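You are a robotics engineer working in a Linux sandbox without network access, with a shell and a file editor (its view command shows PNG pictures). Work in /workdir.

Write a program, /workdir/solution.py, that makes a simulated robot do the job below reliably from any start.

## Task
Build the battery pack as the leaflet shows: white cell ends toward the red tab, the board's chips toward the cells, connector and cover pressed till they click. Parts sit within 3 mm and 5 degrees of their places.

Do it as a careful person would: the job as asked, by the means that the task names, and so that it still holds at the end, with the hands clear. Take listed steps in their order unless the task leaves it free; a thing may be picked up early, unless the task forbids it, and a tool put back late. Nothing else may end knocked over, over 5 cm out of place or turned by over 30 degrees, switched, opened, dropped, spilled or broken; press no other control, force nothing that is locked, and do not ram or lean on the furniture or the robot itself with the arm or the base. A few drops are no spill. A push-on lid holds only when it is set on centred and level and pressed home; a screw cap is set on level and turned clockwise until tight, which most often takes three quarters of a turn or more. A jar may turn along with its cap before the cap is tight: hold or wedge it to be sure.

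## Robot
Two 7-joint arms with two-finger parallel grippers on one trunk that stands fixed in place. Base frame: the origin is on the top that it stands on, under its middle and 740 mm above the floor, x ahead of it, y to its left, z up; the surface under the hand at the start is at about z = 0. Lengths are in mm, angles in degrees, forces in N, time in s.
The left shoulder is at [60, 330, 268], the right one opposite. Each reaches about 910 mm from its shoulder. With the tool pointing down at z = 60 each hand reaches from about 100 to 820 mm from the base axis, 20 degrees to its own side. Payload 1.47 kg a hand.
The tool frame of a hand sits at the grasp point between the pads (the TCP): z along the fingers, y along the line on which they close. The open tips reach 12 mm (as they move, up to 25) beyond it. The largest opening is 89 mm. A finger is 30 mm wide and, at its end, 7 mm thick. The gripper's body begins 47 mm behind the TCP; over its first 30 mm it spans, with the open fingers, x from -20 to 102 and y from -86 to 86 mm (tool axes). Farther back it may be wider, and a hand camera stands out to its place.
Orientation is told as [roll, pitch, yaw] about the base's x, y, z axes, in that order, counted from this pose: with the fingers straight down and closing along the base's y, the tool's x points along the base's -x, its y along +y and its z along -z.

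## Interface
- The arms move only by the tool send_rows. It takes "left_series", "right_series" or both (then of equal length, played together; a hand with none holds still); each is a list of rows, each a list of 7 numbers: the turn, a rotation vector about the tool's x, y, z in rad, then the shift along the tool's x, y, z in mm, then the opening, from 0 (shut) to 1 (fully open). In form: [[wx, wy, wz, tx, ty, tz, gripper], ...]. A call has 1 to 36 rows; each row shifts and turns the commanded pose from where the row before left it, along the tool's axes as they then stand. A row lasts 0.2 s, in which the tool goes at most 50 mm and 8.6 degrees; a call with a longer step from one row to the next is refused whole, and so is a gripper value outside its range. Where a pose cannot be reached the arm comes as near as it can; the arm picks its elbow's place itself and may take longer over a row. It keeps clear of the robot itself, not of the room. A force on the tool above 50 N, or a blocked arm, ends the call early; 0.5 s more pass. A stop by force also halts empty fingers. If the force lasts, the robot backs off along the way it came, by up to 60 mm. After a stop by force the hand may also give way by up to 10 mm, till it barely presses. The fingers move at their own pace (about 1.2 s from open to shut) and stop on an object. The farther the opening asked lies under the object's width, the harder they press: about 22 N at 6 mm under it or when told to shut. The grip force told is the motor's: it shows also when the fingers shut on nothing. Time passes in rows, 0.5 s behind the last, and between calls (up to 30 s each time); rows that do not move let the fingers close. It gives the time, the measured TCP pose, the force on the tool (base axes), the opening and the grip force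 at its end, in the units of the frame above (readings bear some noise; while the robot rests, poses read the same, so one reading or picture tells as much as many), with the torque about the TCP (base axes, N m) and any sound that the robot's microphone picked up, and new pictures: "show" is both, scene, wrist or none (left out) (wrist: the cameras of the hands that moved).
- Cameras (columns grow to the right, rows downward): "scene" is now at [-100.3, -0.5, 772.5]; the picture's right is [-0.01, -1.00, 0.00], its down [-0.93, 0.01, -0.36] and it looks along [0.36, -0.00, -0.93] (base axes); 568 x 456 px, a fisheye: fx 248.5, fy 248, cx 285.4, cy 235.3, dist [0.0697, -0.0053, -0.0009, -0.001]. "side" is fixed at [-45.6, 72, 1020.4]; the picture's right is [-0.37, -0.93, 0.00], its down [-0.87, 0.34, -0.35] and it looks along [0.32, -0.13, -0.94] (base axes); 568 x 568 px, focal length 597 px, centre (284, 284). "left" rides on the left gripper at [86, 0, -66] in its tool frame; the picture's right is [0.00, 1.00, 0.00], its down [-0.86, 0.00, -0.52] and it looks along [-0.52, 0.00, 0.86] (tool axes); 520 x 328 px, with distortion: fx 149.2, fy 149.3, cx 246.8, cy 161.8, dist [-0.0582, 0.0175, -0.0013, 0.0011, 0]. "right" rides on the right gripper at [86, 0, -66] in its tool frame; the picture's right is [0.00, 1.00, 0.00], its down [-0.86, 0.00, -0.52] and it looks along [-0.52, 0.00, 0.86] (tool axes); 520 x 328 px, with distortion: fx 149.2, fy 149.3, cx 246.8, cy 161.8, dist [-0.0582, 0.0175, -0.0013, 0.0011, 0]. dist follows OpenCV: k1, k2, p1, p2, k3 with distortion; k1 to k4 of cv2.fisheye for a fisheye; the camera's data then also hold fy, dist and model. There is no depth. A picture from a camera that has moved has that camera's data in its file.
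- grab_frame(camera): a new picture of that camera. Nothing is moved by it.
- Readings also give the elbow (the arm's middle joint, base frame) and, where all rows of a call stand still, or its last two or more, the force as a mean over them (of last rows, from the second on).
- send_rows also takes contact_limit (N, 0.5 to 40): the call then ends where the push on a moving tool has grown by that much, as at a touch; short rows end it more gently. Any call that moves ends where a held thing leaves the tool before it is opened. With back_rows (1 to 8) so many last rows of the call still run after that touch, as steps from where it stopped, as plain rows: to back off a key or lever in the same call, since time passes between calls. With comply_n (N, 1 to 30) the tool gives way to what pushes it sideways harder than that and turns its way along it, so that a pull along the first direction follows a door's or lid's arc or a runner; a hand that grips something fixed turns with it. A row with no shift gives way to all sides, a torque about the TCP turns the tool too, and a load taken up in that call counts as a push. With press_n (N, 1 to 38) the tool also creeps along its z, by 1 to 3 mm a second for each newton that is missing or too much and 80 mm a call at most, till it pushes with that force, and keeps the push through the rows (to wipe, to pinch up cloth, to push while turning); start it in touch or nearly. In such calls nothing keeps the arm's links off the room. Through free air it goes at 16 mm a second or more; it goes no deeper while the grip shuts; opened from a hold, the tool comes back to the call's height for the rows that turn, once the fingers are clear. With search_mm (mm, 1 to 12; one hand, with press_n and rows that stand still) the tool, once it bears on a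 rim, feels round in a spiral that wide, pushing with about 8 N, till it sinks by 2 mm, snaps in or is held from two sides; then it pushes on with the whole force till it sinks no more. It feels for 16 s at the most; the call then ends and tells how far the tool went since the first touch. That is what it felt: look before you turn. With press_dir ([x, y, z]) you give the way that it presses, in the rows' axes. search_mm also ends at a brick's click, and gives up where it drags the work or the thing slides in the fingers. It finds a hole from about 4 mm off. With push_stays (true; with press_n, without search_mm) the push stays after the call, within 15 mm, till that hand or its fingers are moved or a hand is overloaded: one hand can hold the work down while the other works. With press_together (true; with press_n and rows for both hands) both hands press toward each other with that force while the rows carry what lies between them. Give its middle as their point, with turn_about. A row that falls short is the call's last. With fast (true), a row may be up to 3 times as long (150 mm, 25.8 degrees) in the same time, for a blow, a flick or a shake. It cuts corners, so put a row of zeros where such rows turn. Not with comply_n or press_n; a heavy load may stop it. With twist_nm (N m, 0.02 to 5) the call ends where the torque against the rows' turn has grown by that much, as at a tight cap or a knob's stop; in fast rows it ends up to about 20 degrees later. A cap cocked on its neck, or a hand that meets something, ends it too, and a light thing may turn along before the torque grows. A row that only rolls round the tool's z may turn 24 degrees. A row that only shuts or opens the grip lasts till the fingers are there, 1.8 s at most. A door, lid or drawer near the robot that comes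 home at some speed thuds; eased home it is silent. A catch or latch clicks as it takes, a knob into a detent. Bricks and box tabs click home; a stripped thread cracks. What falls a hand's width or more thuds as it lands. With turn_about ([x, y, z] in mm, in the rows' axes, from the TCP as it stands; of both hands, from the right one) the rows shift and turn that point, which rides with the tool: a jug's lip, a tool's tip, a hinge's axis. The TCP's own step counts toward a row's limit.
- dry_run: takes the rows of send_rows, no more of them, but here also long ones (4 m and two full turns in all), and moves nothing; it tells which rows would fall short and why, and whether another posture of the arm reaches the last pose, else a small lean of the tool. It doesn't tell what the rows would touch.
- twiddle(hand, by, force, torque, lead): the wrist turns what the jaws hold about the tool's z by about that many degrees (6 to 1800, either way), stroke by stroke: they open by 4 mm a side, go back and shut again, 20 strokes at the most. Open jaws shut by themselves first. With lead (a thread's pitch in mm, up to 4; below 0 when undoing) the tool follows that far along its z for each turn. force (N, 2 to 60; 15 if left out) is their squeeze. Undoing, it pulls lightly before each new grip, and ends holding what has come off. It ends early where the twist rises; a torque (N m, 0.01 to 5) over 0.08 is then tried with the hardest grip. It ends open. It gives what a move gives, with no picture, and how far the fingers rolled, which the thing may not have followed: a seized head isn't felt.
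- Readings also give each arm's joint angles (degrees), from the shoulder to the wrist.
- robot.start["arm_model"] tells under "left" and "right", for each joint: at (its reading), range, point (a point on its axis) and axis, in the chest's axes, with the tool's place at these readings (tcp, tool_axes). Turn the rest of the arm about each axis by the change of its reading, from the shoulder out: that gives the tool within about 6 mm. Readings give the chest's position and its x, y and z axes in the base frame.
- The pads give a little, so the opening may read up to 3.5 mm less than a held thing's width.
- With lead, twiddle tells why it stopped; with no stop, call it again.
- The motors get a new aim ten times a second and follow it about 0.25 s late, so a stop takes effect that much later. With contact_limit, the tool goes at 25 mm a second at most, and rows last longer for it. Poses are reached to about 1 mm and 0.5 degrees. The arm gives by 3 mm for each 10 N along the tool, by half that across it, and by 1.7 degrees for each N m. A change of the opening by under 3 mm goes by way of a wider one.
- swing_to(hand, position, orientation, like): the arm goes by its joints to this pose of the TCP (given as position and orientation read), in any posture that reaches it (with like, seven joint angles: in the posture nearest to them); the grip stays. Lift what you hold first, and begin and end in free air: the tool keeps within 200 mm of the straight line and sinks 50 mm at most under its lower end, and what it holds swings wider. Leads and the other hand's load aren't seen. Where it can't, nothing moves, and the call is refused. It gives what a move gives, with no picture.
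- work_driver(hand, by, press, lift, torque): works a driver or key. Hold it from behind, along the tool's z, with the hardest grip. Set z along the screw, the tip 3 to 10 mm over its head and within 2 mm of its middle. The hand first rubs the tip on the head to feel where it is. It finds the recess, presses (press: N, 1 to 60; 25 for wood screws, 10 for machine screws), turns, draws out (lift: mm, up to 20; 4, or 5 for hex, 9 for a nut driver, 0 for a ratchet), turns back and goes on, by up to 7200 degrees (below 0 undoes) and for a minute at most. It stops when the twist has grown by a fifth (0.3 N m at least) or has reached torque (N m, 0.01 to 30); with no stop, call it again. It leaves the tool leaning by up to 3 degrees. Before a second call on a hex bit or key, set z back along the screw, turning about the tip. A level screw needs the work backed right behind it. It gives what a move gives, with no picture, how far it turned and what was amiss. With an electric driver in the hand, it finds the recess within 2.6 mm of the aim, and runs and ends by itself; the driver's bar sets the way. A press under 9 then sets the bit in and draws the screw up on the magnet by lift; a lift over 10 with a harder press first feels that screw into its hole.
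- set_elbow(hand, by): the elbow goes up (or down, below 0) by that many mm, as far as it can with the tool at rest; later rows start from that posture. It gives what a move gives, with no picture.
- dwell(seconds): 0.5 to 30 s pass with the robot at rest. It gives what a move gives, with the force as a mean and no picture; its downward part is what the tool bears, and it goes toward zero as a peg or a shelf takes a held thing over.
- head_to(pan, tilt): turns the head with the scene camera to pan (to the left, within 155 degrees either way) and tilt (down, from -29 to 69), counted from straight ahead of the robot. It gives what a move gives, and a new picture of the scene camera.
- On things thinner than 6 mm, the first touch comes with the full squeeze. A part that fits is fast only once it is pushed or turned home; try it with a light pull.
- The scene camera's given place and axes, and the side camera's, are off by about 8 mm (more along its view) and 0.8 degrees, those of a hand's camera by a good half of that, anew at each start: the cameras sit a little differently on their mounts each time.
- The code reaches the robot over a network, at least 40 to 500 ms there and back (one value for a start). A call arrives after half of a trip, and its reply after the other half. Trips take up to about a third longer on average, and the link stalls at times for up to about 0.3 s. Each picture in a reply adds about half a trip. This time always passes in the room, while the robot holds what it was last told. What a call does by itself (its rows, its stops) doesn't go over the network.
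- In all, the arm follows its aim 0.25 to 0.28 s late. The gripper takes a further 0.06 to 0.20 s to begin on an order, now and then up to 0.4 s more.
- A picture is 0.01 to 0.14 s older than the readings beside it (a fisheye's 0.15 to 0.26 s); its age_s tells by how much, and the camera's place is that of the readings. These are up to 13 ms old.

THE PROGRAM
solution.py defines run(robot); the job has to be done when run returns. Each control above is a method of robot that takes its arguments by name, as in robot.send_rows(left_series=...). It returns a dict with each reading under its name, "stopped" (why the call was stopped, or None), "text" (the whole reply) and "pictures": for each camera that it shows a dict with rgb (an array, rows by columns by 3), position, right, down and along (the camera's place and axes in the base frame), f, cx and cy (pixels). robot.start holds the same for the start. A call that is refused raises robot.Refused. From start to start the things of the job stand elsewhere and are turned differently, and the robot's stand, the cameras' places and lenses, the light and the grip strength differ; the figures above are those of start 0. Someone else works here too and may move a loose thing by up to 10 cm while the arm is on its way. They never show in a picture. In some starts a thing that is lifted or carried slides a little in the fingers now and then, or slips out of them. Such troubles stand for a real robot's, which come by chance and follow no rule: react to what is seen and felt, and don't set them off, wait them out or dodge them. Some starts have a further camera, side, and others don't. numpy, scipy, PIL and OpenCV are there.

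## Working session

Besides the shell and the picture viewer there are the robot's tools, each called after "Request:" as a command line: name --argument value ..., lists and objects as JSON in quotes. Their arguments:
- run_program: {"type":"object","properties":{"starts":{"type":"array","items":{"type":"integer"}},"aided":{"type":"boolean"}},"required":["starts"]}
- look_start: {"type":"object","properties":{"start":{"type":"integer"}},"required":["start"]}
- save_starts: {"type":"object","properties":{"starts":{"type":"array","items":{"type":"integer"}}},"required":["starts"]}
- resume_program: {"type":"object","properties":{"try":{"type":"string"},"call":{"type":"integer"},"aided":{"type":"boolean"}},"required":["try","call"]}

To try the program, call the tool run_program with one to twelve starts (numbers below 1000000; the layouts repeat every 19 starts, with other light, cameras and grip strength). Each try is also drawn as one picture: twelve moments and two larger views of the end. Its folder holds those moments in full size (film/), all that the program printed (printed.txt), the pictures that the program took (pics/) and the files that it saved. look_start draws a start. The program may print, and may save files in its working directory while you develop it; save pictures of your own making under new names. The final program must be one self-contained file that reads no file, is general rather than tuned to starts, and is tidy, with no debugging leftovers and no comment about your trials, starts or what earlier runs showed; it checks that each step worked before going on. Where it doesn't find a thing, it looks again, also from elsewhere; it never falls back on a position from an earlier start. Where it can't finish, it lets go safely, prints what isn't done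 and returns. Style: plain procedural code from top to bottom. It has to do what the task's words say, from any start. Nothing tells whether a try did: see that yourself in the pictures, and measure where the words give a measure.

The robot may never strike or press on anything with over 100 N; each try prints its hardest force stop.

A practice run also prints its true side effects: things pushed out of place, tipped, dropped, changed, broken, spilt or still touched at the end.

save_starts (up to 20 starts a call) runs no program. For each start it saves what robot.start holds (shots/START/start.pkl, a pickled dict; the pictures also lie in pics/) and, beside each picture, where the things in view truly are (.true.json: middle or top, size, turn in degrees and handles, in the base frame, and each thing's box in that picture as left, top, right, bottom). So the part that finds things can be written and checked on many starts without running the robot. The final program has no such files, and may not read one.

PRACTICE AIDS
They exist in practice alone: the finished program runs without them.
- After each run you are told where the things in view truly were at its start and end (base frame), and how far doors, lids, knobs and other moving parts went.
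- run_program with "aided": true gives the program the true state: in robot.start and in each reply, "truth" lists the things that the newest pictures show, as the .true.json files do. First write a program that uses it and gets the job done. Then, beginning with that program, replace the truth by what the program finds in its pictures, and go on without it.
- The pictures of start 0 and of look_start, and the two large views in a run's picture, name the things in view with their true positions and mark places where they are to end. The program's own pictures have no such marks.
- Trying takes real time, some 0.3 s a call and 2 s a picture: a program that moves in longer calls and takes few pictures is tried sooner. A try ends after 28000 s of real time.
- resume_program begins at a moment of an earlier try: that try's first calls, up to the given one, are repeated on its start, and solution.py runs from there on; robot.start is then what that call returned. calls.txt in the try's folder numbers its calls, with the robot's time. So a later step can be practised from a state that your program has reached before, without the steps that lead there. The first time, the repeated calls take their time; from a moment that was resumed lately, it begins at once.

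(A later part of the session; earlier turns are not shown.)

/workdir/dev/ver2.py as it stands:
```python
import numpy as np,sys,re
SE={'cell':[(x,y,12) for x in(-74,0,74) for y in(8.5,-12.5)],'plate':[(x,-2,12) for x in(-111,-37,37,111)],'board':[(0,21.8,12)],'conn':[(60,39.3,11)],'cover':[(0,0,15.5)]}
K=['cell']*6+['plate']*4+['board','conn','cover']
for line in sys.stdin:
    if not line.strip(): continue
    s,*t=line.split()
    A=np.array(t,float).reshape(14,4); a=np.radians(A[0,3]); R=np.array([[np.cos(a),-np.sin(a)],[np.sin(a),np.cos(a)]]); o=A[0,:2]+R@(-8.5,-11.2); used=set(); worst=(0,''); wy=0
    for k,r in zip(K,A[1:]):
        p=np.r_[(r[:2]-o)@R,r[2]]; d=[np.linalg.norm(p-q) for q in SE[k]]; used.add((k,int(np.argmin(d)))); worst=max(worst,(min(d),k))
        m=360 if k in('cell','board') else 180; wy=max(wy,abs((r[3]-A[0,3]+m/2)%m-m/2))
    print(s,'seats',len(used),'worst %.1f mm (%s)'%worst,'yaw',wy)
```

Request:
run_program --starts '[290,291,292,293,294,295,296,297,298,299,300,301]'

```text
start 290: the program ran to its end; ended at 654 s after 443 calls; force stops 0; side effects: none; picture: runs/056_start290/film.png
truly, at the start (base frame, mm): battery shell middle [265.0, -27.0, 6.0], turned -93.0 degrees; battery cell middle [166.0, 116.0, 9.0], turned -50.0 degrees; battery cell middle [384.0, 279.0, 9.0], turned -34.0 degrees; battery cell middle [309.0, 347.0, 12.0], turned 51.0 degrees; battery cell middle [164.0, 0.0, 9.0], turned 61.0 degrees; battery cell middle [76.0, 182.0, 9.0], turned 75.0 degrees; battery cell middle [15.0, 159.0, 9.0], turned 81.0 degrees; contact plate middle [248.0, -239.0, 13.0], turned -88.0 degrees; contact plate middle [249.0, -279.0, 13.0], turned -88.0 degrees; contact plate middle [251.0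, -319.0, 13.0], turned -88.0 degrees; contact plate middle [252.0, -359.0, 13.0], turned -88.0 degrees; protection board middle [315.0, -297.0, 13.0], turned -88.0 degrees; connector block middle [18.0, -118.0, 8.0], turned -145.0 degrees; battery cover middle [356.0, -18.0, 10.0], turned -89.0 degrees; leaflet middle [516.0, -32.0, 133.0], turned -88.0 degrees; ribbed cell holder middle [270.0, 252.0, 4.0], turned -90.0 degrees
truly, at the end (base frame, mm): battery shell middle [267.0, -29.0, 6.0], turned -92.0 degrees; battery cell middle [266.0, -21.0, 12.0], turned -92.0 degrees; battery cell middle [245.0, 54.0, 12.0], turned -92.0 degrees; battery cell middle [243.0, -20.0, 12.0], turned -92.0 degrees; battery cell middle [268.0, 53.0, 12.0], turned -92.0 degrees; battery cell middle [263.0, -95.0, 12.0], turned -92.0 degrees; battery cell middle [240.0, -94.0, 12.0], turned -92.0 degrees; contact plate middle [258.0, 90.0, 12.0], turned -92.0 degrees; contact plate middle [256.0, 16.0, 12.0], turned 88.0 degrees; contact plate middle [253.0, -57.0, 12.0], turned -92.0 degrees; contact plate middle [251.0, -131.0, 12.0], turned 88.0 degrees; protection board middle [278.0, -21.0, 12.0], turned -92.0 degrees; connector block middle [293.0, -82.0, 11.0], turned -92.0 degrees; battery cover middle [257.0, -20.0, 16.0], turned 88.0 degrees
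Setback: the shell is not where it was last seen.
Setback: the left arm finds no way.
Setback: the left arm finds no way.

start 291: the program ran to its end; ended at 641 s after 438 calls; force stops 0; side effects: none; picture: runs/056_start291/film.png
truly, at the start (base frame, mm): battery shell middle [351.0, -24.0, 6.0], turned -87.0 degrees; battery cell middle [368.0, 413.0, 9.0], turned -58.0 degrees; battery cell middle [254.0, -71.0, 9.0], turned -81.0 degrees; battery cell middle [218.0, 123.0, 9.0], turned 96.0 degrees; battery cell middle [431.0, 225.0, 12.0], turned 135.0 degrees; battery cell middle [285.0, 333.0, 12.0], turned -29.0 degrees; battery cell middle [135.0, 197.0, 9.0], turned -134.0 degrees; contact plate middle [329.0, -224.0, 13.0], turned -87.0 degrees; contact plate middle [332.0, -264.0, 13.0], turned -87.0 degrees; contact plate middle [334.0, -304.0, 13.0], turned -87.0 degrees; contact plate middle [337.0, -344.0, 13.0], turned -87.0 degrees; protection board middle [398.0, -280.0, 13.0], turned -87.0 degrees; connector block middle [164.0, -173.0, 8.0], turned 142.0 degrees; battery cover middle [440.0, -52.0, 10.0], turned -89.0 degrees; leaflet middle [617.0, 15.0, 133.0], turned -88.0 degrees; slotted plate holder middle [358.0, -282.0, 5.0], turned -87.0 degrees
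truly, at the end (base frame, mm): battery shell middle [352.0, -25.0, 6.0], turned -88.0 degrees; battery cell middle [327.0, -18.0, 12.0], turned -88.0 degrees; battery cell middle [324.0, 57.0, 12.0], turned -88.0 degrees; battery cell middle [346.0, 57.0, 12.0], turned -88.0 degrees; battery cell middle [349.0, -17.0, 12.0], turned -88.0 degrees; battery cell middle [352.0, -91.0, 12.0], turned -88.0 degrees; battery cell middle [330.0, -92.0, 12.0], turned -88.0 degrees; contact plate middle [333.0, 93.0, 12.0], turned 92.0 degrees; contact plate middle [337.0, 19.0, 12.0], turned 92.0 degrees; contact plate middle [340.0, -54.0, 12.0], turned -87.0 degrees; contact plate middle [342.0, -128.0, 12.0], turned -87.0 degrees; protection board middle [362.0, -16.0, 12.0], turned -88.0 degrees; connector block middle [382.0, -76.0, 11.0], turned 92.0 degrees; battery cover middle [340.0, -17.0, 16.0], turned 92.0 degrees
Setback: the fingers did not get down to the cell.
Setback: the fingers did not get down to the cell.

start 292: the program ran to its end; ended at 660 s after 450 calls; force stops 0; side effects: none; picture: runs/056_start292/film.png
truly, at the start (base frame, mm): battery shell middle [201.0, -67.0, 6.0], turned -90.0 degrees; battery cell middle [98.0, -7.0, 9.0], turned 11.0 degrees; battery cell middle [63.0, -165.0, 9.0], turned -35.0 degrees; battery cell middle [315.0, 364.0, 9.0], turned 153.0 degrees; battery cell middle [202.0, 81.0, 9.0], turned -157.0 degrees; battery cell middle [377.0, 201.0, 9.0], turned -28.0 degrees; battery cell middle [7.0, 99.0, 9.0], turned -129.0 degrees; contact plate middle [213.0, -291.0, 13.0], turned -76.0 degrees; contact plate middle [223.0, -330.0, 13.0], turned -76.0 degrees; contact plate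 middle [233.0, -369.0, 13.0], turned -76.0 degrees; contact plate middle [242.0, -407.0, 13.0], turned -76.0 degrees; protection board middle [291.0, -333.0, 13.0], turned -76.0 degrees; connector block middle [120.0, 78.0, 8.0], turned 156.0 degrees; battery cover middle [298.0, -99.0, 10.0], turned -94.0 degrees; leaflet middle [468.0, -111.0, 133.0], turned -92.0 degrees; ribbed cell holder middle [220.0, 202.0, 4.0], turned -90.0 degrees
truly, at the end (base frame, mm): battery shell middle [202.0, -67.0, 6.0], turned -90.0 degrees; battery cell middle [201.0, -132.0, 12.0], turned -90.0 degrees; battery cell middle [201.0, -58.0, 12.0], turned -90.0 degrees; battery cell middle [178.0, 15.0, 12.0], turned -90.0 degrees; battery cell middle [178.0, -58.0, 12.0], turned -90.0 degrees; battery cell middle [200.0, 15.0, 12.0], turned -90.0 degrees; battery cell middle [179.0, -132.0, 12.0], turned -90.0 degrees; contact plate middle [189.0, 53.0, 12.0], turned 91.0 degrees; contact plate middle [190.0, -21.0, 12.0], turned -89.0 degrees; contact plate middle [190.0, -95.0, 12.0], turned -90.0 degrees; contact plate middle [189.0, -169.0, 12.0], turned -90.0 degrees; protection board middle [213.0, -58.0, 12.0], turned -90.0 degrees; connector block middle [230.0, -118.0, 11.0], turned -89.0 degrees; battery cover middle [191.0, -58.0, 16.0], turned -90.0 degrees

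start 293: the program ran to its end; ended at 701 s after 435 calls; force stops 0; side effects: none; picture: runs/056_start293/film.png
truly, at the start (base frame, mm): battery shell middle [318.0, -9.0, 6.0], turned -86.0 degrees; battery cell middle [202.0, 217.0, 9.0], turned 79.0 degrees; battery cell middle [398.0, 392.0, 9.0], turned -96.0 degrees; battery cell middle [440.0, 209.0, 9.0], turned -106.0 degrees; battery cell middle [111.0, 72.0, 9.0], turned -38.0 degrees; battery cell middle [503.0, 349.0, 9.0], turned -35.0 degrees; battery cell middle [201.0, -75.0, 9.0], turned -5.0 degrees; contact plate middle [332.0, -237.0, 13.0], turned -109.0 degrees; contact plate middle [319.0, -274.0, 13.0], turned -109.0 degrees; contact plate middle [306.0, -312.0, 13.0], turned -109.0 degrees; contact plate middle [293.0, -350.0, 13.0], turned -109.0 degrees; protection board middle [374.0, -314.0, 13.0], turned -109.0 degrees; connector block middle [208.0, -242.0, 8.0], turned -60.0 degrees; battery cover middle [418.0, 9.0, 10.0], turned -86.0 degrees; slotted plate holder middle [336.0, -301.0, 5.0], turned -109.0 degrees; leaflet middle [570.0, -61.0, 133.0], turned -91.0 degrees
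truly, at the end (base frame, mm): battery shell middle [321.0, -11.0, 6.0], turned -85.0 degrees; battery cell middle [313.0, 72.0, 12.0], turned -85.0 degrees; battery cell middle [324.0, -75.0, 12.0], turned -85.0 degrees; battery cell middle [290.0, 70.0, 12.0], turned -85.0 degrees; battery cell middle [302.0, -78.0, 12.0], turned -85.0 degrees; battery cell middle [296.0, -4.0, 12.0], turned -85.0 degrees; battery cell middle [318.0, -2.0, 12.0], turned -86.0 degrees; contact plate middle [299.0, 107.0, 12.0], turned -85.0 degrees; contact plate middle [305.0, 33.0, 12.0], turned 95.0 degrees; contact plate middle [311.0, -40.0, 12.0], turned -86.0 degrees; contact plate middle [317.0, -114.0, 12.0], turned -85.0 degrees; protection board middle [331.0, -1.0, 12.0], turned -86.0 degrees; connector block middle [353.0, -60.0, 11.0], turned -85.0 degrees; battery cover middle [309.0, -3.0, 16.0], turned -85.0 degrees
Setback: the cell did not drop into its bay.

start 294: the program ran to its end; ended at 611 s after 432 calls; force stops 0; side effects: none; picture: runs/056_start294/film.png
truly, at the start (base frame, mm): battery shell middle [335.0, 34.0, 6.0], turned -90.0 degrees; battery cell middle [378.0, 210.0, 13.0], turned -112.0 degrees; battery cell middle [227.0, 151.0, 9.0], turned -74.0 degrees; battery cell middle [310.0, 471.0, 9.0], turned -59.0 degrees; battery cell middle [176.0, 251.0, 9.0], turned -147.0 degrees; battery cell middle [258.0, 378.0, 9.0], turned 101.0 degrees; battery cell middle [526.0, 278.0, 9.0], turned -71.0 degrees; contact plate middle [289.0, -169.0, 13.0], turned -73.0 degrees; contact plate middle [300.0, -207.0, 13.0], turned -73.0 degrees; contact plate middle [312.0, -245.0, 13.0], turned -73.0 degrees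; contact plate middle [323.0, -283.0, 13.0], turned -73.0 degrees; protection board middle [368.0, -207.0, 13.0], turned -73.0 degrees; connector block middle [479.0, -363.0, 8.0], turned 159.0 degrees; battery cover middle [457.0, 29.0, 10.0], turned -86.0 degrees; ribbed cell holder middle [370.0, 302.0, 4.0], turned -90.0 degrees; leaflet middle [619.0, -9.0, 133.0], turned -90.0 degrees
truly, at the end (base frame, mm): battery shell middle [337.0, 35.0, 6.0], turned -90.0 degrees; battery cell middle [335.0, 117.0, 12.0], turned -90.0 degrees; battery cell middle [334.0, 44.0, 12.0], turned -90.0 degrees; battery cell middle [313.0, 117.0, 12.0], turned -90.0 degrees; battery cell middle [313.0, 44.0, 12.0], turned -90.0 degrees; battery cell middle [312.0, -31.0, 12.0], turned -90.0 degrees; battery cell middle [335.0, -30.0, 12.0], turned -90.0 degrees; contact plate middle [324.0, 154.0, 12.0], turned 90.0 degrees; contact plate middle [324.0, 80.0, 12.0], turned -90.0 degrees; contact plate middle [323.0, 7.0, 12.0], turned -90.0 degrees; contact plate middle [324.0, -67.0, 12.0], turned 90.0 degrees; protection board middle [348.0, 44.0, 12.0], turned -90.0 degrees; connector block middle [365.0, -16.0, 11.0], turned 91.0 degrees; battery cover middle [326.0, 43.0, 16.0], turned -90.0 degrees
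Setback: the cell slipped from the hand.
Setback: the cell lies otherwise than it seemed.

start 295: the program ran to its end; ended at 833 s after 496 calls; force stops 0; side effects: none; picture: runs/056_start295/film.png
truly, at the start (base frame, mm): battery shell middle [218.0, -85.0, 6.0], turned 74.0 degrees; battery cell middle [459.0, 326.0, 9.0], turned -37.0 degrees; battery cell middle [498.0, 237.0, 9.0], turned -19.0 degrees; battery cell middle [108.0, 206.0, 9.0], turned -71.0 degrees; battery cell middle [184.0, 119.0, 9.0], turned 57.0 degrees; battery cell middle [324.0, 212.0, 14.0], turned 102.0 degrees; battery cell middle [246.0, 321.0, 9.0], turned -6.0 degrees; contact plate middle [324.0, -293.0, 13.0], turned -73.0 degrees; contact plate middle [335.0, -331.0, 13.0], turned -73.0 degrees; contact plate middle [346.0, -370.0, 13.0], turned -73.0 degrees; contact plate middle [358.0, -408.0, 13.0], turned -73.0 degrees; protection board middle [403.0, -332.0, 13.0], turned -73.0 degrees; connector block middle [217.0, -282.0, 8.0], turned 54.0 degrees; battery cover middle [378.0, -85.0, 10.0], turned 95.0 degrees; leaflet middle [579.0, -58.0, 133.0], turned -90.0 degrees; slotted plate holder middle [365.0, -343.0, 5.0], turned -73.0 degrees
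truly, at the end (base frame, mm): battery shell middle [225.0, -96.0, 6.0], turned 104.0 degrees; battery cell middle [248.0, -175.0, 12.0], turned 104.0 degrees; battery cell middle [270.0, -169.0, 12.0], turned 104.0 degrees; battery cell middle [233.0, -26.0, 12.0], turned 104.0 degrees; battery cell middle [251.0, -97.0, 12.0], turned 104.0 degrees; battery cell middle [230.0, -104.0, 12.0], turned 104.0 degrees; battery cell middle [211.0, -32.0, 12.0], turned 104.0 degrees; contact plate middle [268.0, -208.0, 12.0], turned -76.0 degrees; contact plate middle [213.0, 7.0, 12.0], turned -76.0 degrees; contact plate middle [231.0, -65.0, 12.0], turned -76.0 degrees; contact plate middle [249.0, -136.0, 12.0], turned -76.0 degrees; protection board middle [217.0, -107.0, 12.0], turned 104.0 degrees; connector block middle [186.0, -53.0, 11.0], turned -75.0 degrees; battery cover middle [238.0, -101.0, 16.0], turned 104.0 degrees

start 296: the program ran to its end; ended at 668 s after 451 calls; force stops 0; side effects: none; picture: runs/056_start296/film.png
truly, at the start (base frame, mm): battery shell middle [173.0, 133.0, 6.0], turned -69.0 degrees; battery cell middle [552.0, 281.0, 9.0], turned 62.0 degrees; battery cell middle [383.0, -184.0, 9.0], turned -98.0 degrees; battery cell middle [360.0, 153.0, 13.0], turned -69.0 degrees; battery cell middle [246.0, -153.0, 9.0], turned -117.0 degrees; battery cell middle [366.0, 300.0, 9.0], turned 33.0 degrees; battery cell middle [294.0, -11.0, 9.0], turned -90.0 degrees; contact plate middle [366.0, -332.0, 13.0], turned -90.0 degrees; contact plate middle [366.0, -372.0, 13.0], turned -90.0 degrees; contact plate middle [367.0, -412.0, 13.0], turned -90.0 degrees; contact plate middle [367.0, -452.0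, 13.0], turned -90.0 degrees; protection board middle [432.0, -392.0, 13.0], turned -90.0 degrees; connector block middle [139.0, -169.0, 8.0], turned 165.0 degrees; battery cover middle [472.0, -110.0, 10.0], turned -92.0 degrees; ribbed cell holder middle [370.0, 152.0, 4.0], turned -90.0 degrees; slotted plate holder middle [392.0, -392.0, 5.0], turned -90.0 degrees
truly, at the end (base frame, mm): battery shell middle [230.0, 51.0, 6.0], turned -99.0 degrees; battery cell middle [207.0, 62.0, 12.0], turned -99.0 degrees; battery cell middle [229.0, 60.0, 12.0], turned -99.0 degrees; battery cell middle [218.0, 136.0, 12.0], turned -99.0 degrees; battery cell middle [218.0, -13.0, 12.0], turned -98.0 degrees; battery cell middle [196.0, -11.0, 12.0], turned -99.0 degrees; battery cell middle [240.0, 133.0, 12.0], turned -99.0 degrees; contact plate middle [201.0, -49.0, 12.0], turned -99.0 degrees; contact plate middle [213.0, 24.0, 12.0], turned 81.0 degrees; contact plate middle [225.0, 97.0, 12.0], turned 81.0 degrees; contact plate middle [235.0, 170.0, 12.0], turned 81.0 degrees; protection board middle [242.0, 58.0, 12.0], turned -99.0 degrees; connector block middle [250.0, -5.0, 11.0], turned -99.0 degrees; battery cover middle [221.0, 61.0, 16.0], turned -99.0 degrees

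start 297: the program ran to its end; ended at 729 s after 465 calls; force stops 0; side effects: none; picture: runs/056_start297/film.png
truly, at the start (base frame, mm): battery shell middle [158.0, 75.0, 6.0], turned 75.0 degrees; battery cell middle [215.0, 324.0, 9.0], turned -132.0 degrees; battery cell middle [306.0, 129.0, 9.0], turned -126.0 degrees; battery cell middle [295.0, -15.0, 9.0], turned 5.0 degrees; battery cell middle [329.0, 359.0, 13.0], turned 85.0 degrees; battery cell middle [430.0, 434.0, 9.0], turned -65.0 degrees; battery cell middle [181.0, 417.0, 9.0], turned -103.0 degrees; contact plate middle [247.0, -185.0, 13.0], turned -97.0 degrees; contact plate middle [242.0, -225.0, 13.0], turned -97.0 degrees; contact plate middle [237.0, -265.0, 13.0], turned -97.0 degrees; contact plate middle [232.0, -304.0, 13.0], turned -97.0 degrees; protection board middle [304.0, -253.0, 13.0], turned -97.0 degrees; connector block middle [232.0, -116.0, 8.0], turned 132.0 degrees; battery cover middle [415.0, 42.0, 10.0], turned -90.0 degrees; leaflet middle [566.0, 96.0, 133.0], turned -87.0 degrees; slotted plate holder middle [264.0, -248.0, 5.0], turned -97.0 degrees
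truly, at the end (base frame, mm): battery shell middle [173.0, 50.0, 6.0], turned 76.0 degrees; battery cell middle [191.0, 113.0, 12.0], turned 76.0 degrees; battery cell middle [155.0, -31.0, 12.0], turned 76.0 degrees; battery cell middle [176.0, -36.0, 12.0], turned 76.0 degrees; battery cell middle [194.0, 35.0, 12.0], turned 76.0 degrees; battery cell middle [173.0, 41.0, 12.0], turned 76.0 degrees; battery cell middle [212.0, 107.0, 12.0], turned 76.0 degrees; contact plate middle [156.0, -69.0, 12.0], turned 76.0 degrees; contact plate middle [174.0, 3.0, 12.0], turned 76.0 degrees; contact plate middle [193.0, 74.0, 12.0], turned 76.0 degrees; contact plate middle [211.0, 145.0, 12.0], turned -104.0 degrees; protection board middle [160.0, 44.0, 12.0], turned 76.0 degrees; connector block middle [158.0, 107.0, 11.0], turned 76.0 degrees; battery cover middle [181.0, 39.0, 16.0], turned -104.0 degrees

start 298: the program ran to its end; ended at 773 s after 496 calls; force stops 0; side effects: none; picture: runs/056_start298/film.png
truly, at the start (base frame, mm): battery shell middle [208.0, 96.0, 6.0], turned -136.0 degrees; battery cell middle [353.0, 356.0, 13.0], turned 121.0 degrees; battery cell middle [519.0, 379.0, 9.0], turned -35.0 degrees; battery cell middle [437.0, 326.0, 9.0], turned 28.0 degrees; battery cell middle [269.0, 221.0, 9.0], turned -145.0 degrees; battery cell middle [165.0, 389.0, 9.0], turned -11.0 degrees; battery cell middle [48.0, 229.0, 9.0], turned 62.0 degrees; contact plate middle [323.0, -104.0, 13.0], turned -101.0 degrees; contact plate middle [316.0, -143.0, 13.0], turned -101.0 degrees; contact plate middle [308.0, -182.0, 13.0], turned -101.0 degrees; contact plate middle [301.0, -222.0, 13.0], turned -101.0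 degrees; protection board middle [376.0, -175.0, 13.0], turned -101.0 degrees; connector block middle [226.0, -169.0, 8.0], turned 131.0 degrees; battery cover middle [384.0, 92.0, 10.0], turned -95.0 degrees; leaflet middle [569.0, 67.0, 133.0], turned -88.0 degrees; slotted plate holder middle [337.0, -167.0, 5.0], turned -101.0 degrees
truly, at the end (base frame, mm): battery shell middle [210.0, 98.0, 6.0], turned -136.0 degrees; battery cell middle [199.0, 122.0, 12.0], turned -136.0 degrees; battery cell middle [268.0, 157.0, 12.0], turned -136.0 degrees; battery cell middle [214.0, 106.0, 12.0], turned -136.0 degrees; battery cell middle [252.0, 173.0, 12.0], turned -136.0 degrees; battery cell middle [161.0, 54.0, 12.0], turned -136.0 degrees; battery cell middle [146.0, 70.0, 12.0], turned -136.0 degrees; contact plate middle [286.0, 191.0, 12.0], turned 44.0 degrees; contact plate middle [233.0, 139.0, 12.0], turned 44.0 degrees; contact plate middle [180.0, 88.0, 12.0], turned 44.0 degrees; contact plate middle [127.0, 36.0, 12.0], turned -136.0 degrees; protection board middle [223.0, 96.0, 12.0], turned -136.0 degrees; connector block middle [192.0, 42.0, 11.0], turned -136.0 degrees; battery cover middle [208.0, 112.0, 16.0], turned -136.0 degrees
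Setback: the right arm finds no way.
Setback: the right arm finds no way.

start 299: the program ran to its end; ended at 718 s after 489 calls; force stops 0; side effects: none; picture: runs/056_start299/film.png
truly, at the start (base frame, mm): battery shell middle [351.0, -16.0, 6.0], turned -90.0 degrees; battery cell middle [463.0, 418.0, 9.0], turned -74.0 degrees; battery cell middle [390.0, 387.0, 9.0], turned -140.0 degrees; battery cell middle [137.0, 146.0, 9.0], turned -159.0 degrees; battery cell middle [232.0, 116.0, 9.0], turned 17.0 degrees; battery cell middle [491.0, 184.0, 9.0], turned 59.0 degrees; battery cell middle [345.0, 286.0, 13.0], turned 95.0 degrees; contact plate middle [286.0, -197.0, 13.0], turned -122.0 degrees; contact plate middle [265.0, -231.0, 13.0], turned -122.0 degrees; contact plate middle [244.0, -265.0, 13.0], turned -122.0 degrees; contact plate middle [223.0, -299.0, 13.0], turned -122.0 degrees; protection board middle [310.0, -282.0, 13.0], turned -122.0 degrees; connector block middle [273.0, 69.0, 8.0], turned -6.0 degrees; battery cover middle [445.0, 2.0, 10.0], turned -96.0 degrees; ribbed cell holder middle [374.0, 241.0, 4.0], turned -85.0 degrees; leaflet middle [604.0, 7.0, 133.0], turned -92.0 degrees
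truly, at the end (base frame, mm): battery shell middle [353.0, -15.0, 6.0], turned -89.0 degrees; battery cell middle [350.0, 67.0, 12.0], turned -89.0 degrees; battery cell middle [327.0, 67.0, 12.0], turned -89.0 degrees; battery cell middle [351.0, -81.0, 12.0], turned -89.0 degrees; battery cell middle [328.0, -8.0, 12.0], turned -89.0 degrees; battery cell middle [330.0, -82.0, 12.0], turned -89.0 degrees; battery cell middle [351.0, -8.0, 12.0], turned -89.0 degrees; contact plate middle [339.0, 104.0, 12.0], turned -89.0 degrees; contact plate middle [340.0, -44.0, 12.0], turned -89.0 degrees; contact plate middle [339.0, 30.0, 12.0], turned 91.0 degrees; contact plate middle [340.0, -118.0, 12.0], turned 91.0 degrees; protection board middle [363.0, -6.0, 12.0], turned -89.0 degrees; connector block middle [381.0, -67.0, 11.0], turned 91.0 degrees; battery cover middle [342.0, -7.0, 16.0], turned -89.0 degrees
Setback: there is no room for the fingers at the cell.
Setback: the connector slipped from the hand.
Setback: the connector slipped from the hand.

start 300: the program ran to its end; ended at 627 s after 418 calls; force stops 0; side effects: none; picture: runs/056_start300/film.png
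truly, at the start (base frame, mm): battery shell middle [302.0, -42.0, 6.0], turned -84.0 degrees; battery cell middle [179.0, 148.0, 9.0], turned 79.0 degrees; battery cell middle [481.0, -19.0, 9.0], turned 61.0 degrees; battery cell middle [398.0, 3.0, 9.0], turned -125.0 degrees; battery cell middle [158.0, 373.0, 9.0], turned 50.0 degrees; battery cell middle [470.0, 274.0, 9.0], turned 111.0 degrees; battery cell middle [94.0, 222.0, 9.0], turned -127.0 degrees; contact plate middle [335.0, -242.0, 13.0], turned -111.0 degrees; contact plate middle [320.0, -279.0, 13.0], turned -111.0 degrees; contact plate middle [306.0, -316.0, 13.0], turned -111.0 degrees; contact plate middle [291.0, -353.0, 13.0], turned -111.0 degrees; protection board middle [373.0, -321.0, 13.0], turned -111.0 degrees; connector block middle [166.0, -205.0, 8.0], turned 73.0 degrees; battery cover middle [201.0, -23.0, 10.0], turned 93.0 degrees; slotted plate holder middle [336.0, -306.0, 5.0], turned -111.0 degrees; leaflet middle [629.0, -8.0, 133.0], turned -90.0 degrees
truly, at the end (base frame, mm): battery shell middle [304.0, -43.0, 6.0], turned -84.0 degrees; battery cell middle [293.0, 40.0, 12.0], turned -84.0 degrees; battery cell middle [301.0, -34.0, 12.0], turned -83.0 degrees; battery cell middle [270.0, 37.0, 12.0], turned -84.0 degrees; battery cell middle [287.0, -110.0, 12.0], turned -84.0 degrees; battery cell middle [279.0, -37.0, 12.0], turned -84.0 degrees; battery cell middle [308.0, -107.0, 12.0], turned -84.0 degrees; contact plate middle [278.0, 74.0, 12.0], turned 96.0 degrees; contact plate middle [286.0, 1.0, 12.0], turned -84.0 degrees; contact plate middle [294.0, -72.0, 12.0], turned 96.0 degrees; contact plate middle [302.0, -145.0, 12.0], turned -84.0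 degrees; protection board middle [313.0, -33.0, 12.0], turned -84.0 degrees; connector block middle [337.0, -91.0, 11.0], turned -84.0 degrees; battery cover middle [292.0, -35.0, 16.0], turned 96.0 degrees

start 301: the program ran to its end; ended at 806 s after 458 calls; force stops 0; side effects: none; picture: runs/056_start301/film.png
truly, at the start (base frame, mm): battery shell middle [364.0, 10.0, 6.0], turned -96.0 degrees; battery cell middle [205.0, 106.0, 9.0], turned -11.0 degrees; battery cell middle [289.0, 436.0, 9.0], turned 116.0 degrees; battery cell middle [212.0, 231.0, 9.0], turned -94.0 degrees; battery cell middle [169.0, -16.0, 9.0], turned 76.0 degrees; battery cell middle [485.0, 235.0, 9.0], turned -92.0 degrees; battery cell middle [440.0, 382.0, 9.0], turned 46.0 degrees; contact plate middle [366.0, -185.0, 13.0], turned -94.0 degrees; contact plate middle [363.0, -225.0, 13.0], turned -94.0 degrees; contact plate middle [361.0, -265.0, 13.0], turned -94.0 degrees; contact plate middle [358.0, -305.0, 13.0], turned -94.0 degrees; protection board middle [427.0, -250.0, 13.0], turned -94.0 degrees; connector block middle [236.0, -347.0, 8.0], turned -117.0 degrees; battery cover middle [472.0, -3.0, 10.0], turned -91.0 degrees; ribbed cell holder middle [370.0, 252.0, 4.0], turned -90.0 degrees; slotted plate holder middle [387.0, -247.0, 5.0], turned -94.0 degrees
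truly, at the end (base frame, mm): battery shell middle [367.0, 8.0, 6.0], turned -96.0 degrees; battery cell middle [374.0, 90.0, 12.0], turned -96.0 degrees; battery cell middle [358.0, -57.0, 12.0], turned -96.0 degrees; battery cell middle [352.0, 93.0, 12.0], turned -96.0 degrees; battery cell middle [366.0, 18.0, 12.0], turned -96.0 degrees; battery cell middle [336.0, -55.0, 12.0], turned -96.0 degrees; battery cell middle [343.0, 19.0, 12.0], turned -96.0 degrees; contact plate middle [367.0, 128.0, 12.0], turned 84.0 degrees; contact plate middle [359.0, 55.0, 12.0], turned 84.0 degrees; contact plate middle [351.0, -19.0, 12.0], turned -96.0 degrees; contact plate middle [343.0, -92.0, 12.0], turned 84.0 degrees; protection board middle [378.0, 16.0, 12.0], turned -96.0 degrees; connector block middle [389.0, -46.0, 11.0], turned -96.0 degrees; battery cover middle [357.0, 18.0, 16.0], turned 84.0 degrees
Setback: the plate slipped from the hand.
```

```bash
cd /workdir/dev; python3 ver2.py <<'E'
290 267 -29 6 -92 266 -21 12 -92 245 54 12 -92 243 -20 12 -92 268 53 12 -92 263 -95 12 -92 240 -94 12 -92 258 90 12 -92 256 16 12 88 253 -57 12 -92 251 -131 12 88 278 -21 12 -92 293 -82 11 -92 257 -20 16 88
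291 352 -25 6 -88 327 -18 12 -88 324 57 12 -88 346 57 12 -88 349 -17 12 -88 352 -91 12 -88 330 -92 12 -88 333 93 12 92 337 19 12 92 340 -54 12 -87 342 -128 12 -87 362 -16 12 -88 382 -76 11 92 340 -17 16 92
292 202 -67 6 -90 201 -132 12 -90 201 -58 12 -90 178 15 12 -90 178 -58 12 -90 200 15 12 -90 179 -132 12 -90 189 53 12 91 190 -21 12 -89 190 -95 12 -90 189 -169 12 -90 213 -58 12 -90 230 -118 11 -89 191 -58 16 -90
293 321 -11 6 -85 313 72 12 -85 324 -75 12 -85 290 70 12 -85 302 -78 12 -85 296 -4 12 -85 318 -2 12 -86 299 107 12 -85 305 33 12 95 311 -40 12 -86 317 -114 12 -85 331 -1 12 -86 353 -60 11 -85 309 -3 16 -85
294 337 35 6 -90 335 117 12 -90 334 44 12 -90 313 117 12 -90 313 44 12 -90 312 -31 12 -90 335 -30 12 -90 324 154 12 90 324 80 12 -90 323 7 12 -90 324 -67 12 90 348 44 12 -90 365 -16 11 91 326 43 16 -90
295 225 -96 6 104 248 -175 12 104 270 -169 12 104 233 -26 12 104 251 -97 12 104 230 -104 12 104 211 -32 12 104 268 -208 12 -76 213 7 12 -76 231 -65 12 -76 249 -136 12 -76 217 -107 12 104 186 -53 11 -75 238 -101 16 104
296 230 51 6 -99 207 62 12 -99 229 60 12 -99 218 136 12 -99 218 -13 12 -98 196 -11 12 -99 240 133 12 -99 201 -49 12 -99 213 24 12 81 225 97 12 81 235 170 12 81 242 58 12 -99 250 -5 11 -99 221 61 16 -99
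297 173 50 6 76 191 113 12 76 155 -31 12 76 176 -36 12 76 194 35 12 76 173 41 12 76 212 107 12 76 156 -69 12 76 174 3 12 76 193 74 12 76 211 145 12 -104 160 44 12 76 158 107 11 76 181 39 16 -104
298 210 98 6 -136 199 122 12 -136 268 157 12 -136 214 106 12 -136 252 173 12 -136 161 54 12 -136 146 70 12 -136 286 191 12 44 233 139 12 44 180 88 12 44 127 36 12 -136 223 96 12 -136 192 42 11 -136 208 112 16 -136
299 353 -15 6 -89 350 67 12 -89 327 67 12 -89 351 -81 12 -89 328 -8 12 -89 330 -82 12 -89 351 -8 12 -89 339 104 12 -89 340 -44 12 -89 339 30 12 91 340 -118 12 91 363 -6 12 -89 381 -67 11 91 342 -7 16 -89
300 304 -43 6 -84 293 40 12 -84 301 -34 12 -83 270 37 12 -84 287 -110 12 -84 279 -37 12 -84 308 -107 12 -84 278 74 12 96 286 1 12 -84 294 -72 12 96 302 -145 12 -84 313 -33 12 -84 337 -91 11 -84 292 -35 16 96
301 367 8 6 -96 374 90 12 -96 358 -57 12 -96 352 93 12 -96 366 18 12 -96 336 -55 12 -96 343 19 12 -96 367 128 12 84 359 55 12 84 351 -19 12 -96 343 -92 12 84 378 16 12 -96 389 -46 11 -96 357 18 16 84
E
cmp ../solution.py ../tmp/final_1636.py && echo same; cmp ../solution.py ../runs/056_start301/solution.py && echo same; cat src/c_see.py
```

```text
290 seats 13 worst 1.5 mm (cell) yaw 0
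291 seats 13 worst 1.9 mm (plate) yaw 1.0
292 seats 13 worst 1.8 mm (cell) yaw 1.0
293 seats 13 worst 2.2 mm (cell) yaw 1.0
294 seats 13 worst 1.4 mm (cell) yaw 1.0
295 seats 13 worst 2.4 mm (cell) yaw 1.0
296 seats 13 worst 1.5 mm (cell) yaw 1.0
297 seats 13 worst 1.3 mm (plate) yaw 0
298 seats 13 worst 1.2 mm (cell) yaw 0
299 seats 13 worst 1.7 mm (cell) yaw 0
300 seats 13 worst 1.9 mm (cell) yaw 1.0
301 seats 13 worst 1.5 mm (cell) yaw 0
same
same


# ---------------------------------------------------------------- pictures

def project(view, points):
    """The column and row at which points are seen."""
    x, y, z = np.moveaxis(apply(inverse(view['pose']), points), -1, 0)
    lens, radius = view['lens'], np.hypot(x, y) + 1e-9
    k = lens['dist']
    if lens['model'] == 'fisheye':
        angle = np.arctan2(radius, z)
        x, y = np.array([x, y]) * angle * np.polyval([*k[::-1], 1], angle ** 2) / radius
    else:
        x, y = np.array([x, y]) / np.maximum(z, radius / 3)
        square = x * x + y * y
        scale = np.polyval([k[4], k[1], k[0], 1], square) + 2 * (k[2] * y + k[3] * x)
        x, y = x * scale + k[3] * square, y * scale + k[2] * square
    return np.stack([lens['f'] * x + lens['cx'], lens['fy'] * y + lens['cy']], -1)


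def sample(view, image, points):
    """The values of an image at the places where points are seen."""
    pixels = project(view, points)
    return map_coordinates(image, [pixels[..., 1], pixels[..., 0]], order=1, mode='nearest')


def hidden(view, points, boxes=()):
    """Whether lines of sight miss the picture or the table, or meet the robot or one of the boxes."""
    eye, pixels = view['pose'][:3, 3], project(view, points)
    rays = (points - eye) / np.linalg.norm(points - eye, axis=-1, keepdims=True) + 1e-9
    ground = eye[:2] - rays[..., :2] * eye[2] / np.minimum(rays[..., 2:], -1e-3)
    out = np.any((pixels < 3) | (pixels > np.array(view['rgb'].shape[1::-1]) - 4), -1)
    out |= np.any((ground < (ROOM['back'], ROOM['right'])) | (ground > (ROOM['front'], ROOM['left'])), -1)
    for *centre, radius in view['spheres']:
        out |= rays @ (centre - eye) > math.sqrt(max(np.sum((centre - eye) ** 2) - radius ** 2, 0))
    for pose, size in [*view['boxes'], *boxes]:
        local, start = rays @ pose[:3, :3], (pose[:3, 3] - eye) @ pose[:3, :3]
        half = np.sign(local) * np.array(size) / 2
        out |= np.maximum(((start - half) / local).max(-1), 0) < ((start + half) / local).min(-1)
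    return out


def table_grid(xs, ys, z=0.):
    return np.stack(np.broadcast_arrays(np.array(xs)[:, None], np.array(ys), z), -1).astype(float)


def ramp(values, low, high):
    return np.clip((values - low) / (high - low), 0, 1)


def colour_layers(view):
    """For each colour, how sure it is that a pixel has it. Colours are judged against that of the table.

    Violet stands apart from the rest: it is what tells the board from the table even where it gleams.
    """
    red, green, blue = np.moveaxis(np.log(cv2.GaussianBlur(view['rgb'], (0, 0), 0.6) + 8), -1, 0)
    tints = np.array([blue - red, green - (red + blue) / 2, (red + green + blue) / 3])
    points = table_grid(range(-50, 500, 15), range(-500, 500, 15))
    points = points[~hidden(view, points)]
    if len(points) > 150:
        values = np.array([sample(view, tint, points) for tint in tints])
        TINT[view['camera']] = np.median(values[:, values[0] > np.percentile(values[0], 75) - 0.2], 1)
    blueness, greenness, light = tints - TINT[view['camera']][:, None, None]
    layers = {'green': ramp(greenness, 0.12, 0.28), 'red': ramp(-blueness, 0.7, 1.0) * ramp(-greenness, 0.1, 0.25),
              'navy': ramp(blueness, 0.15, 0.35) * ramp(-light, 0.2, 0.5)}
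    rest = np.clip(1 - sum(layers.values()), 0, 1)
    grey = rest * np.maximum(ramp(-blueness, 0.15, 0.3), ramp(-light, 1.0, 1.3))
    layers.update(table=rest - grey, pale=grey * ramp(light, -0.6, -0.25), dark=grey * ramp(-light, 0.25, 0.6))
    violet = ramp(blueness / 2 - greenness, 0.03, 0.07)
    return {**layers, 'violet': violet, 'other': 1 - violet}


def view_of(camera, picture):
    """A picture with what is needed to measure in it: the camera's pose, what blocks its sight, the colours."""
    spheres = [(SHOULDER[0], side * SHOULDER[1], z, 70) for side in (1, -1) for z in range(0, 280, 45)]
    spheres += [(x, side * SHOULDER[1], z, radius) for side in (1, -1)
                for x, z, radius in ((-15, 20, 35), (60, 300, 90))]
    spheres += [(-z / 8, 0, z, 62 if z < 150 else 45) for z in range(0, 400, 50)]
    boxes = []
    for hand in HANDS:
        centres, radii = arm_spheres(hand, posture_of(hand), width(hand))
        count = len(ARM_SPHERES) - 3 if hand == camera else len(radii)
        spheres += [(*centre, radius + 8) for centre, radius in zip(centres[0, :count], radii) if radius > 9]
        tip, half = tip_reach(width(hand)), width(hand) / 2
        boxes += [(tool(hand) @ shift(0, side * (half + y), tip - z), size) for side in (1, -1)
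                  for y, z, size in ((5, 20, (34, 14, 44)), (14, 45, (36, 32, 40)), (28, 66, (46, 60, 40)))]
        boxes += [(tool(hand) @ shift(0, 0, -100), (80, 170, 108))]
        if hand in HELD:
            boxes += [(tool(hand) @ HELD[hand][1], np.add(SIZE[HELD[hand][0]['kind']], 5))]
    given = shift(*picture['position'])
    given[:3, :3] = Rotation.from_matrix(np.array([picture['right'], picture['down'], picture['along']]).T).as_matrix()
    carrier = tool(camera) if camera in HANDS else given
    MOUNT.setdefault(camera, inverse(carrier) @ given)
    view = {'camera': camera, 'carrier': carrier, 'pose': carrier @ MOUNT[camera], 'lens': picture,
            'rgb': picture['rgb'].astype(np.float32), 'spheres': np.array(spheres), 'boxes': boxes}
    view['layers'] = colour_layers(view)
    return view


# ---------------------------------------------------------------- finding things roughly, by their colours

def layer(view, names):
    return sum(view['layers'][name] for name in names.split())


def stencil(patches, yaw, offsets):
    """The weights that each patch of a pattern, and the rim around them all, gives to a map of the table."""
    points, step = table_grid(offsets, offsets), offsets[1] - offsets[0]
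    gaps = [box_gap(points, turn('z', yaw) @ shift(x, y), (length, breadth, 999))
            for _, _, x, y, length, breadth in patches]
    areas = [np.clip(0.5 - gap / step, 0, 1) for gap in gaps] + [np.abs(np.min(gaps, 0) - 10) < 5]
    return [(area / area.sum()).astype(np.float32) for area in areas]


def matches(view, kind, centre, radius, boxes):
    """Where a picture's colours fit the look of a kind of thing, the best place first.

    Each match has a score from -1 to 1, a pose, and whether the picture tells which way round the thing lies.
    """
    patches, rim = LOOKS[kind]
    extent = max(math.hypot(abs(x) + length / 2, abs(y) + breadth / 2) for *_, x, y, length, breadth in patches)
    step = 4 if extent > 70 else 2
    reach = int((extent + 15) / step)
    offsets = np.arange(-reach, reach + 1) * step
    ends = np.clip(np.add(centre, [[-radius], [radius]]), (ROOM['back'], ROOM['right']), (ROOM['front'], ROOM['left']))
    points = table_grid(*(np.arange(low + offsets[0], high + offsets[-1] + 1, step) for low, high in ends.T),
                        SIZE[kind][2] / 2 + SHOWN.get(kind, 0))
    seen = ~hidden(view, points, boxes) / sum(weight for _, weight, *_ in [*patches, rim])
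    maps = [(weight * (2 * sample(view, layer(view, names), points) - 1) * seen).astype(np.float32)
            for names, weight, *_ in [*patches, rim]]
    yaws = np.arange(-8, 9, 4) if kind == 'leaflet' else np.arange(0, 360, 4 if extent > 50 else 12)
    scores = np.array([sum(cv2.matchTemplate(colour, area, cv2.TM_CCORR)
                           for colour, area in zip(maps, stencil(patches, yaw, offsets))) for yaw in yaws])
    best, places, found = scores.max(0), points[reach:-reach, reach:-reach], []
    while best.max() > 0.3 and len(found) < (8 if kind == 'cell' else 3):
        i, j = np.unravel_index(np.argmax(best), best.shape)
        k = np.argmax(scores[:, i, j])
        pose = level(*places[i, j, :2], SIZE[kind][2] / 2, yaws[k])
        found.append((best[i, j], pose, best[i, j] > scores[k - len(yaws) // 2, i, j] + 0.06))
        best[box_gap(places, pose, SIZE[kind]) < 5] = -1
    return found


# ---------------------------------------------------------------- placing things exactly, by their outlines

def box_corners(pose, size):
    return apply(pose, np.array(list(itertools.product((-0.5, 0.5), repeat=3))) * size)


def outline(eye, corners):
    """Points on the outline of a convex solid as it is seen from an eye, and the outward directions there."""
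    hull = ConvexHull(np.vstack([corners, eye]))
    points, normals = [np.zeros((0, 3))], [np.zeros((0, 3))]
    for face, normal in zip(hull.simplices, hull.equations[:, :3]):
        ends = corners[face[face < len(corners)]]
        if len(ends) == 2:
            points.append(np.linspace(*ends, max(int(math.dist(*ends) / 1.5), 3) + 2)[1:-1])
            normals.append(np.tile(normal, (len(points[-1]), 1)))
    return np.vstack(points), np.vstack(normals)


def sleeve_outline(eye, pose):
    """The same for the green sleeve of a cell: its two flanks and the near halves of its two rims."""
    _, y, z = apply(inverse(pose), eye)
    around = np.r_[np.repeat((-1, 1), 30), np.tile(np.linspace(-0.6, 0.6, 12), 2)]
    angles = math.atan2(z, y) + around * math.acos(min(9 / math.hypot(y, z), 1))
    along = np.r_[np.tile(np.linspace(-30, 18, 30), 2), np.repeat((-32.5, 20.5), 12)]
    radial = np.c_[0 * angles, np.cos(angles), np.sin(angles)]
    points, normals = apply(pose, 9 * radial + np.outer(along, (1, 0, 0))), radial @ pose[:3, :3].T
    rims = np.cross(np.cross(np.outer(along[60:], pose[:3, 0]), normals[60:]), points[60:] - eye)
    normals[60:] = rims / np.linalg.norm(rims, axis=1, keepdims=True)
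    return points, normals


def edge_marks(view, thing, reach, boxes):
    """Points of a thing's outline, each with the plane through the camera in which the picture shows it.

    The planes are scaled so that a point's distance from its plane comes out in pixels; NaN where no edge shows.
    """
    pose, eye, cell = thing['pose'], view['pose'][:3, 3], thing['kind'] == 'cell'
    own, points, normals = boxes_of(thing), [], []
    if thing['kind'] in SHOWN:
        own = [(pose @ shift(z=SHOWN[thing['kind']]), (*SIZE[thing['kind']][:2], 0.1))]
    for i, box in enumerate(own[:2 if thing['kind'] == 'shell' else 1]):
        point, normal = sleeve_outline(eye, pose) if cell else outline(eye, box_corners(*box))
        free = ~hidden(view, point, [(at, np.add(size, 3)) for at, size in own[:i] + own[i + 1:]] + boxes)
        points, normals = points + list(point[free]), normals + list(normal[free])
    if len(points) < 10:
        return np.zeros((0, 3)), np.zeros((0, 3))
    points, normals = np.array(points), np.array(normals)
    pixel = 1 / np.linalg.norm(project(view, points + normals) - project(view, points), axis=1)[:, None]
    reach = np.maximum(reach / pixel, 1.5)
    offsets = np.arange(-int(reach.max()) - 3, int(reach.max()) + 3.1, 0.25)
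    line = points[:, None] + (offsets * pixel)[..., None] * normals[:, None]
    mix, beyond = EDGES.get(part_of(thing), ((-1, 0, 1), 'table navy'))
    shade = gaussian_filter1d(sample(view, view['rgb'] @ mix, line), 2, order=1)
    behind = sample(view, layer(view, beyond), line)
    change = np.roll(behind, -9, 1) - np.roll(behind, 9, 1)
    peaks = (shade > np.roll(shade, 1, 1)) & (shade >= np.roll(shade, -1, 1)) & (change > 0.25) & (abs(offsets) < reach)
    row, best = np.arange(len(points)), np.argmax(peaks * shade, 1).clip(1, len(offsets) - 2)
    before, peak, after = (shade[row, best + i] for i in (-1, 0, 1))
    offset = offsets[best] + 0.125 * (before - after) / np.minimum(before - 2 * peak + after, -1e-9)
    offset[~peaks[row, best]] = np.nan
    rays = points - eye
    planes = normals / pixel - offset[:, None] * rays / np.sum(rays ** 2, 1)[:, None]
    return apply(inverse(pose), points), planes @ view['pose'][:3, :3]


def fit(views, thing, reaches, with_mount=False):
    """Shift and turn a thing on the table till its outline fits the pictures; the camera's mount, too, if asked.

    Tells for each picture the share of the outline that fits, and how many points hold the less certain direction.
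    """
    def errors(change):
        change = np.r_[change, np.zeros(10 - len(change))]
        pose, mount = thing['pose'] @ level(*change[:2], 0, change[2]), twist(change[3:6], change[6:9])
        return [np.sum(apply(inverse(view['pose'] @ mount) @ pose, points) * planes, 1) + change[9]
                for view, (points, planes) in zip(views, marks)]

    boxes = screens(thing['kind'])
    for reach in reaches:
        marks = [edge_marks(view, thing, reach, boxes) for view in views]
        shown = np.isfinite(np.concatenate(errors([])))
        if shown.sum() < 10:
            return [0] * len(views), 0
        change = least_squares(lambda change: np.r_[np.concatenate(errors(change))[shown], change / 10],
                               np.zeros(10 if with_mount else 3), loss='cauchy', f_scale=0.25 + reach / 10).x
        fitting = [np.abs(error) < 0.8 for error in errors(change)]
        thing['pose'] = thing['pose'] @ level(*change[:2], 0, change[2])
        for view in views if with_mount else ():
            view['pose'] = view['pose'] @ twist(change[3:6], change[6:9])
    normals = np.vstack([planes[fits] @ view['pose'][:2, :3].T
                         for view, (_, planes), fits in zip(views, marks, fitting)])
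    normals /= np.linalg.norm(normals, axis=1, keepdims=True)
    return [(fits.sum() + 3) / (len(fits) + 3) for fits in fitting], np.linalg.eigvalsh(normals.T @ normals)[0]


# ---------------------------------------------------------------- keeping track of things

def forget(thing):
    THINGS[:] = [other for other in THINGS if other is not thing]


def screens(kind):
    """The boxes of what may hide a kind of thing or be mistaken for it; not of the things against which it shows."""
    boxes = []
    for thing in THINGS:
        own = boxes_of(thing) if thing['kind'] != kind else []
        if thing['kind'] in SHOWS_ON.get(kind, ()):
            own = [box for box in own if box[1] is SIZE[kind.split()[-1]]]
            if thing['kind'] in PALE and kind in ('stray plate', 'stray connector'):
                own.append((thing['pose'] @ shift(*PALE[thing['kind']][0]), PALE[thing['kind']][1]))
        boxes += own
    return [(pose, np.add(size, 3)) for pose, size in boxes]


def laid_down(view, kind, pose):
    """Slide a sighting along the line of sight till it rests on what lies there; a cell sinks into the shell."""
    eye, place = view['pose'][:3, 3], pose[:3, 3]
    tops = [7 if (kind, thing['kind']) == ('cell', 'shell') else SIZE[thing['kind']][2] for thing in THINGS
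            if kind not in FIXTURES and thing['kind'] in FIXTURES
            and box_gap(place, thing['pose'], (*SIZE[thing['kind']][:2], 99)) < 0]
    height = max(tops, default=0) + SIZE[kind][2] / 2
    return shift(*(eye - place) * (height - place[2]) / (eye[2] - place[2])) @ pose


def track(views, thing, reaches=(8, 4, 1), least=0.5, firmness=2):
    """Fit a thing's outline near its known pose. Tells whether that worked; if not, the pose stays."""
    trial = dict(thing)
    shares, hold = fit(views, trial, reaches)
    if min(shares) < least or hold < firmness:
        return False
    thing.update(pose=trial['pose'], rough=views[0]['camera'] not in HANDS)
    return True


def cap_score(view, pose):
    """How much the place of a cell's cap looks like one: pale, and lighter than what is beside it."""
    facing = pose @ turn('x', heading(apply(inverse(pose), view['pose'][:3, 3])[1:]) - 90)
    cap = apply(facing, table_grid((24, 27, 30), (-6, -3, 0, 3, 6), 8))
    beside = apply(facing, table_grid((24, 27, 30), (-12, 12)))
    light = np.log(view['rgb'].mean(-1) + 8)
    score = sample(view, light + 2 * layer(view, 'pale'), cap).mean() - sample(view, light, beside).mean()
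    ground = sample(view, layer(view, 'pale'), apply(facing, table_grid((-15, 0, 10), (-14, 14)))).mean()
    return 1 + ground if hidden(view, cap).any() else score


def sightings(view, kind, centre, radius):
    """The things of a kind that a picture shows about a place, each with whether it could be placed exactly."""
    found, small = [], kind == 'connector'
    for score, pose, decided in matches(view, kind, centre, radius, screens(kind)):
        known = min(of_kind(kind), key=lambda thing: apart(thing['pose'], pose), default=None)
        if known and not decided and kind != 'cell' and known['pose'][:3, 0] @ pose[:3, 0] < 0:
            pose = pose @ turn('z', 180)
        thing = {'kind': kind, 'pose': laid_down(view, kind, pose), 'rough': True}
        least = 0.5 if not small else 0.65 if score > 0.9 else 0.85
        fitted = track([view], thing, (16, 8, 4, 1) if kind in FIXTURES else (8, 4, 1), least)
        reverse = thing['pose'] @ level(-12, 0, 0, 180)
        if kind == 'cell' and cap_score(view, reverse) > cap_score(view, thing['pose']):
            thing['pose'] = reverse
        sure = fitted and score > 0.75 if small else fitted or score > 0.65
        if sure and not any(overlap(thing, other) for other, _ in found):
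            found.append((thing, fitted))
        if found and kind != 'cell':
            break
    return found


def overlap(thing, other):
    return box_gap(other['pose'][:3, 3], thing['pose'], np.add(SIZE[thing['kind']], (0, 10, 99))) < 0


def notice(view, kind, centre, radius):
    """Bring what is known of a kind of thing in line with a picture."""
    stale = of_kind(kind)
    if stale and kind != 'cell' and view['camera'] in HANDS:
        if track([view], stale[0], (32, 16, 8, 4, 1) if stale[0]['rough'] and kind in FIXTURES else (8, 4, 1), 0.75):
            return
    for sighting, fitted in sightings(view, kind, centre, radius):
        same = [thing for thing in stale if kind != 'cell' or overlap(sighting, thing)]
        stale = [thing for thing in stale if not any(thing is other for other in same)]
        for twin in same[1:]:
            forget(twin)
        if not same:
            THINGS.append(sighting)
        elif fitted or same[0]['rough'] or not overlap(sighting, same[0]):
            same[0].update(sighting)
    for thing in stale:
        points = apply(thing['pose'], np.linspace((-0.5, 0, 0), (0.5, 0, 0), 7) * SIZE[kind])
        if math.dist(thing['pose'][:2, 3], centre) < radius - 15 and not hidden(view, points, screens(kind)).any():
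            forget(thing)


def plates_on(view, holder):
    """Matches for a plate that fell on the holder: steel is a little bluer than the holder, or it gleams."""
    points = apply(holder['pose'], table_grid(range(-75, 76, 5), range(-45, 30, 5), 2))
    points = points[~hidden(view, points)]
    if len(points) < 100:
        return []
    red, green, blue = np.moveaxis(np.log(cv2.GaussianBlur(view['rgb'], (0, 0), 0.7) + 8), -1, 0)
    blueness, light = (tint - np.median(sample(view, tint, points)) for tint in (blue - red, green))
    steel = np.maximum(ramp(blueness, 0.004, 0.014), ramp(light, 0.15, 0.3))
    inside = cv2.erode(layer(view, 'pale dark'), np.ones((5, 5)))
    layers = {**dict.fromkeys(view['layers'], 0 * steel), 'pale': steel * inside, 'table': 0.6 - (steel - 0.4) * inside}
    boxes = [(pose, np.add(size, 3)) for pose, size in boxes_of(holder)[1 + len(SLOTS):]]
    return matches({**view, 'layers': layers}, 'stray plate', holder['pose'][:2, 3], 100, boxes)


def marks_on(view, pose, length):
    """How strongly the brightness varies along a line."""
    line = apply(pose, table_grid(np.arange(-length / 2, length / 2, 0.5), (-1, 0, 1)))
    light = np.log(sample(view, view['rgb'].mean(-1), line).mean(1) + 8)
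    return np.std(light - gaussian_filter1d(light, length / 4))


def measure_table(view):
    """Find the table's edges, erring inward; walls stand along the front one and, clear of the arm, the right one."""
    xs, ys = np.arange(-400, 1000, 4), np.arange(-1000, 1000, 4)
    points = table_grid(xs, ys)
    blue = (sample(view, layer(view, 'table'), points) > 0.5) & ~hidden(view, points)
    blue = cv2.morphologyEx(blue.astype(np.uint8), cv2.MORPH_OPEN, np.ones((9, 9), np.uint8))
    xs, ys = xs[blue.sum(1) > 25], ys[blue.sum(0) > 20]
    ROOM.update(back=xs[0] + 20, front=xs[-1] - 20, right=min(ys[0] + 20, SHOULDER[1] - 180), left=ys[-1] - 20)
```

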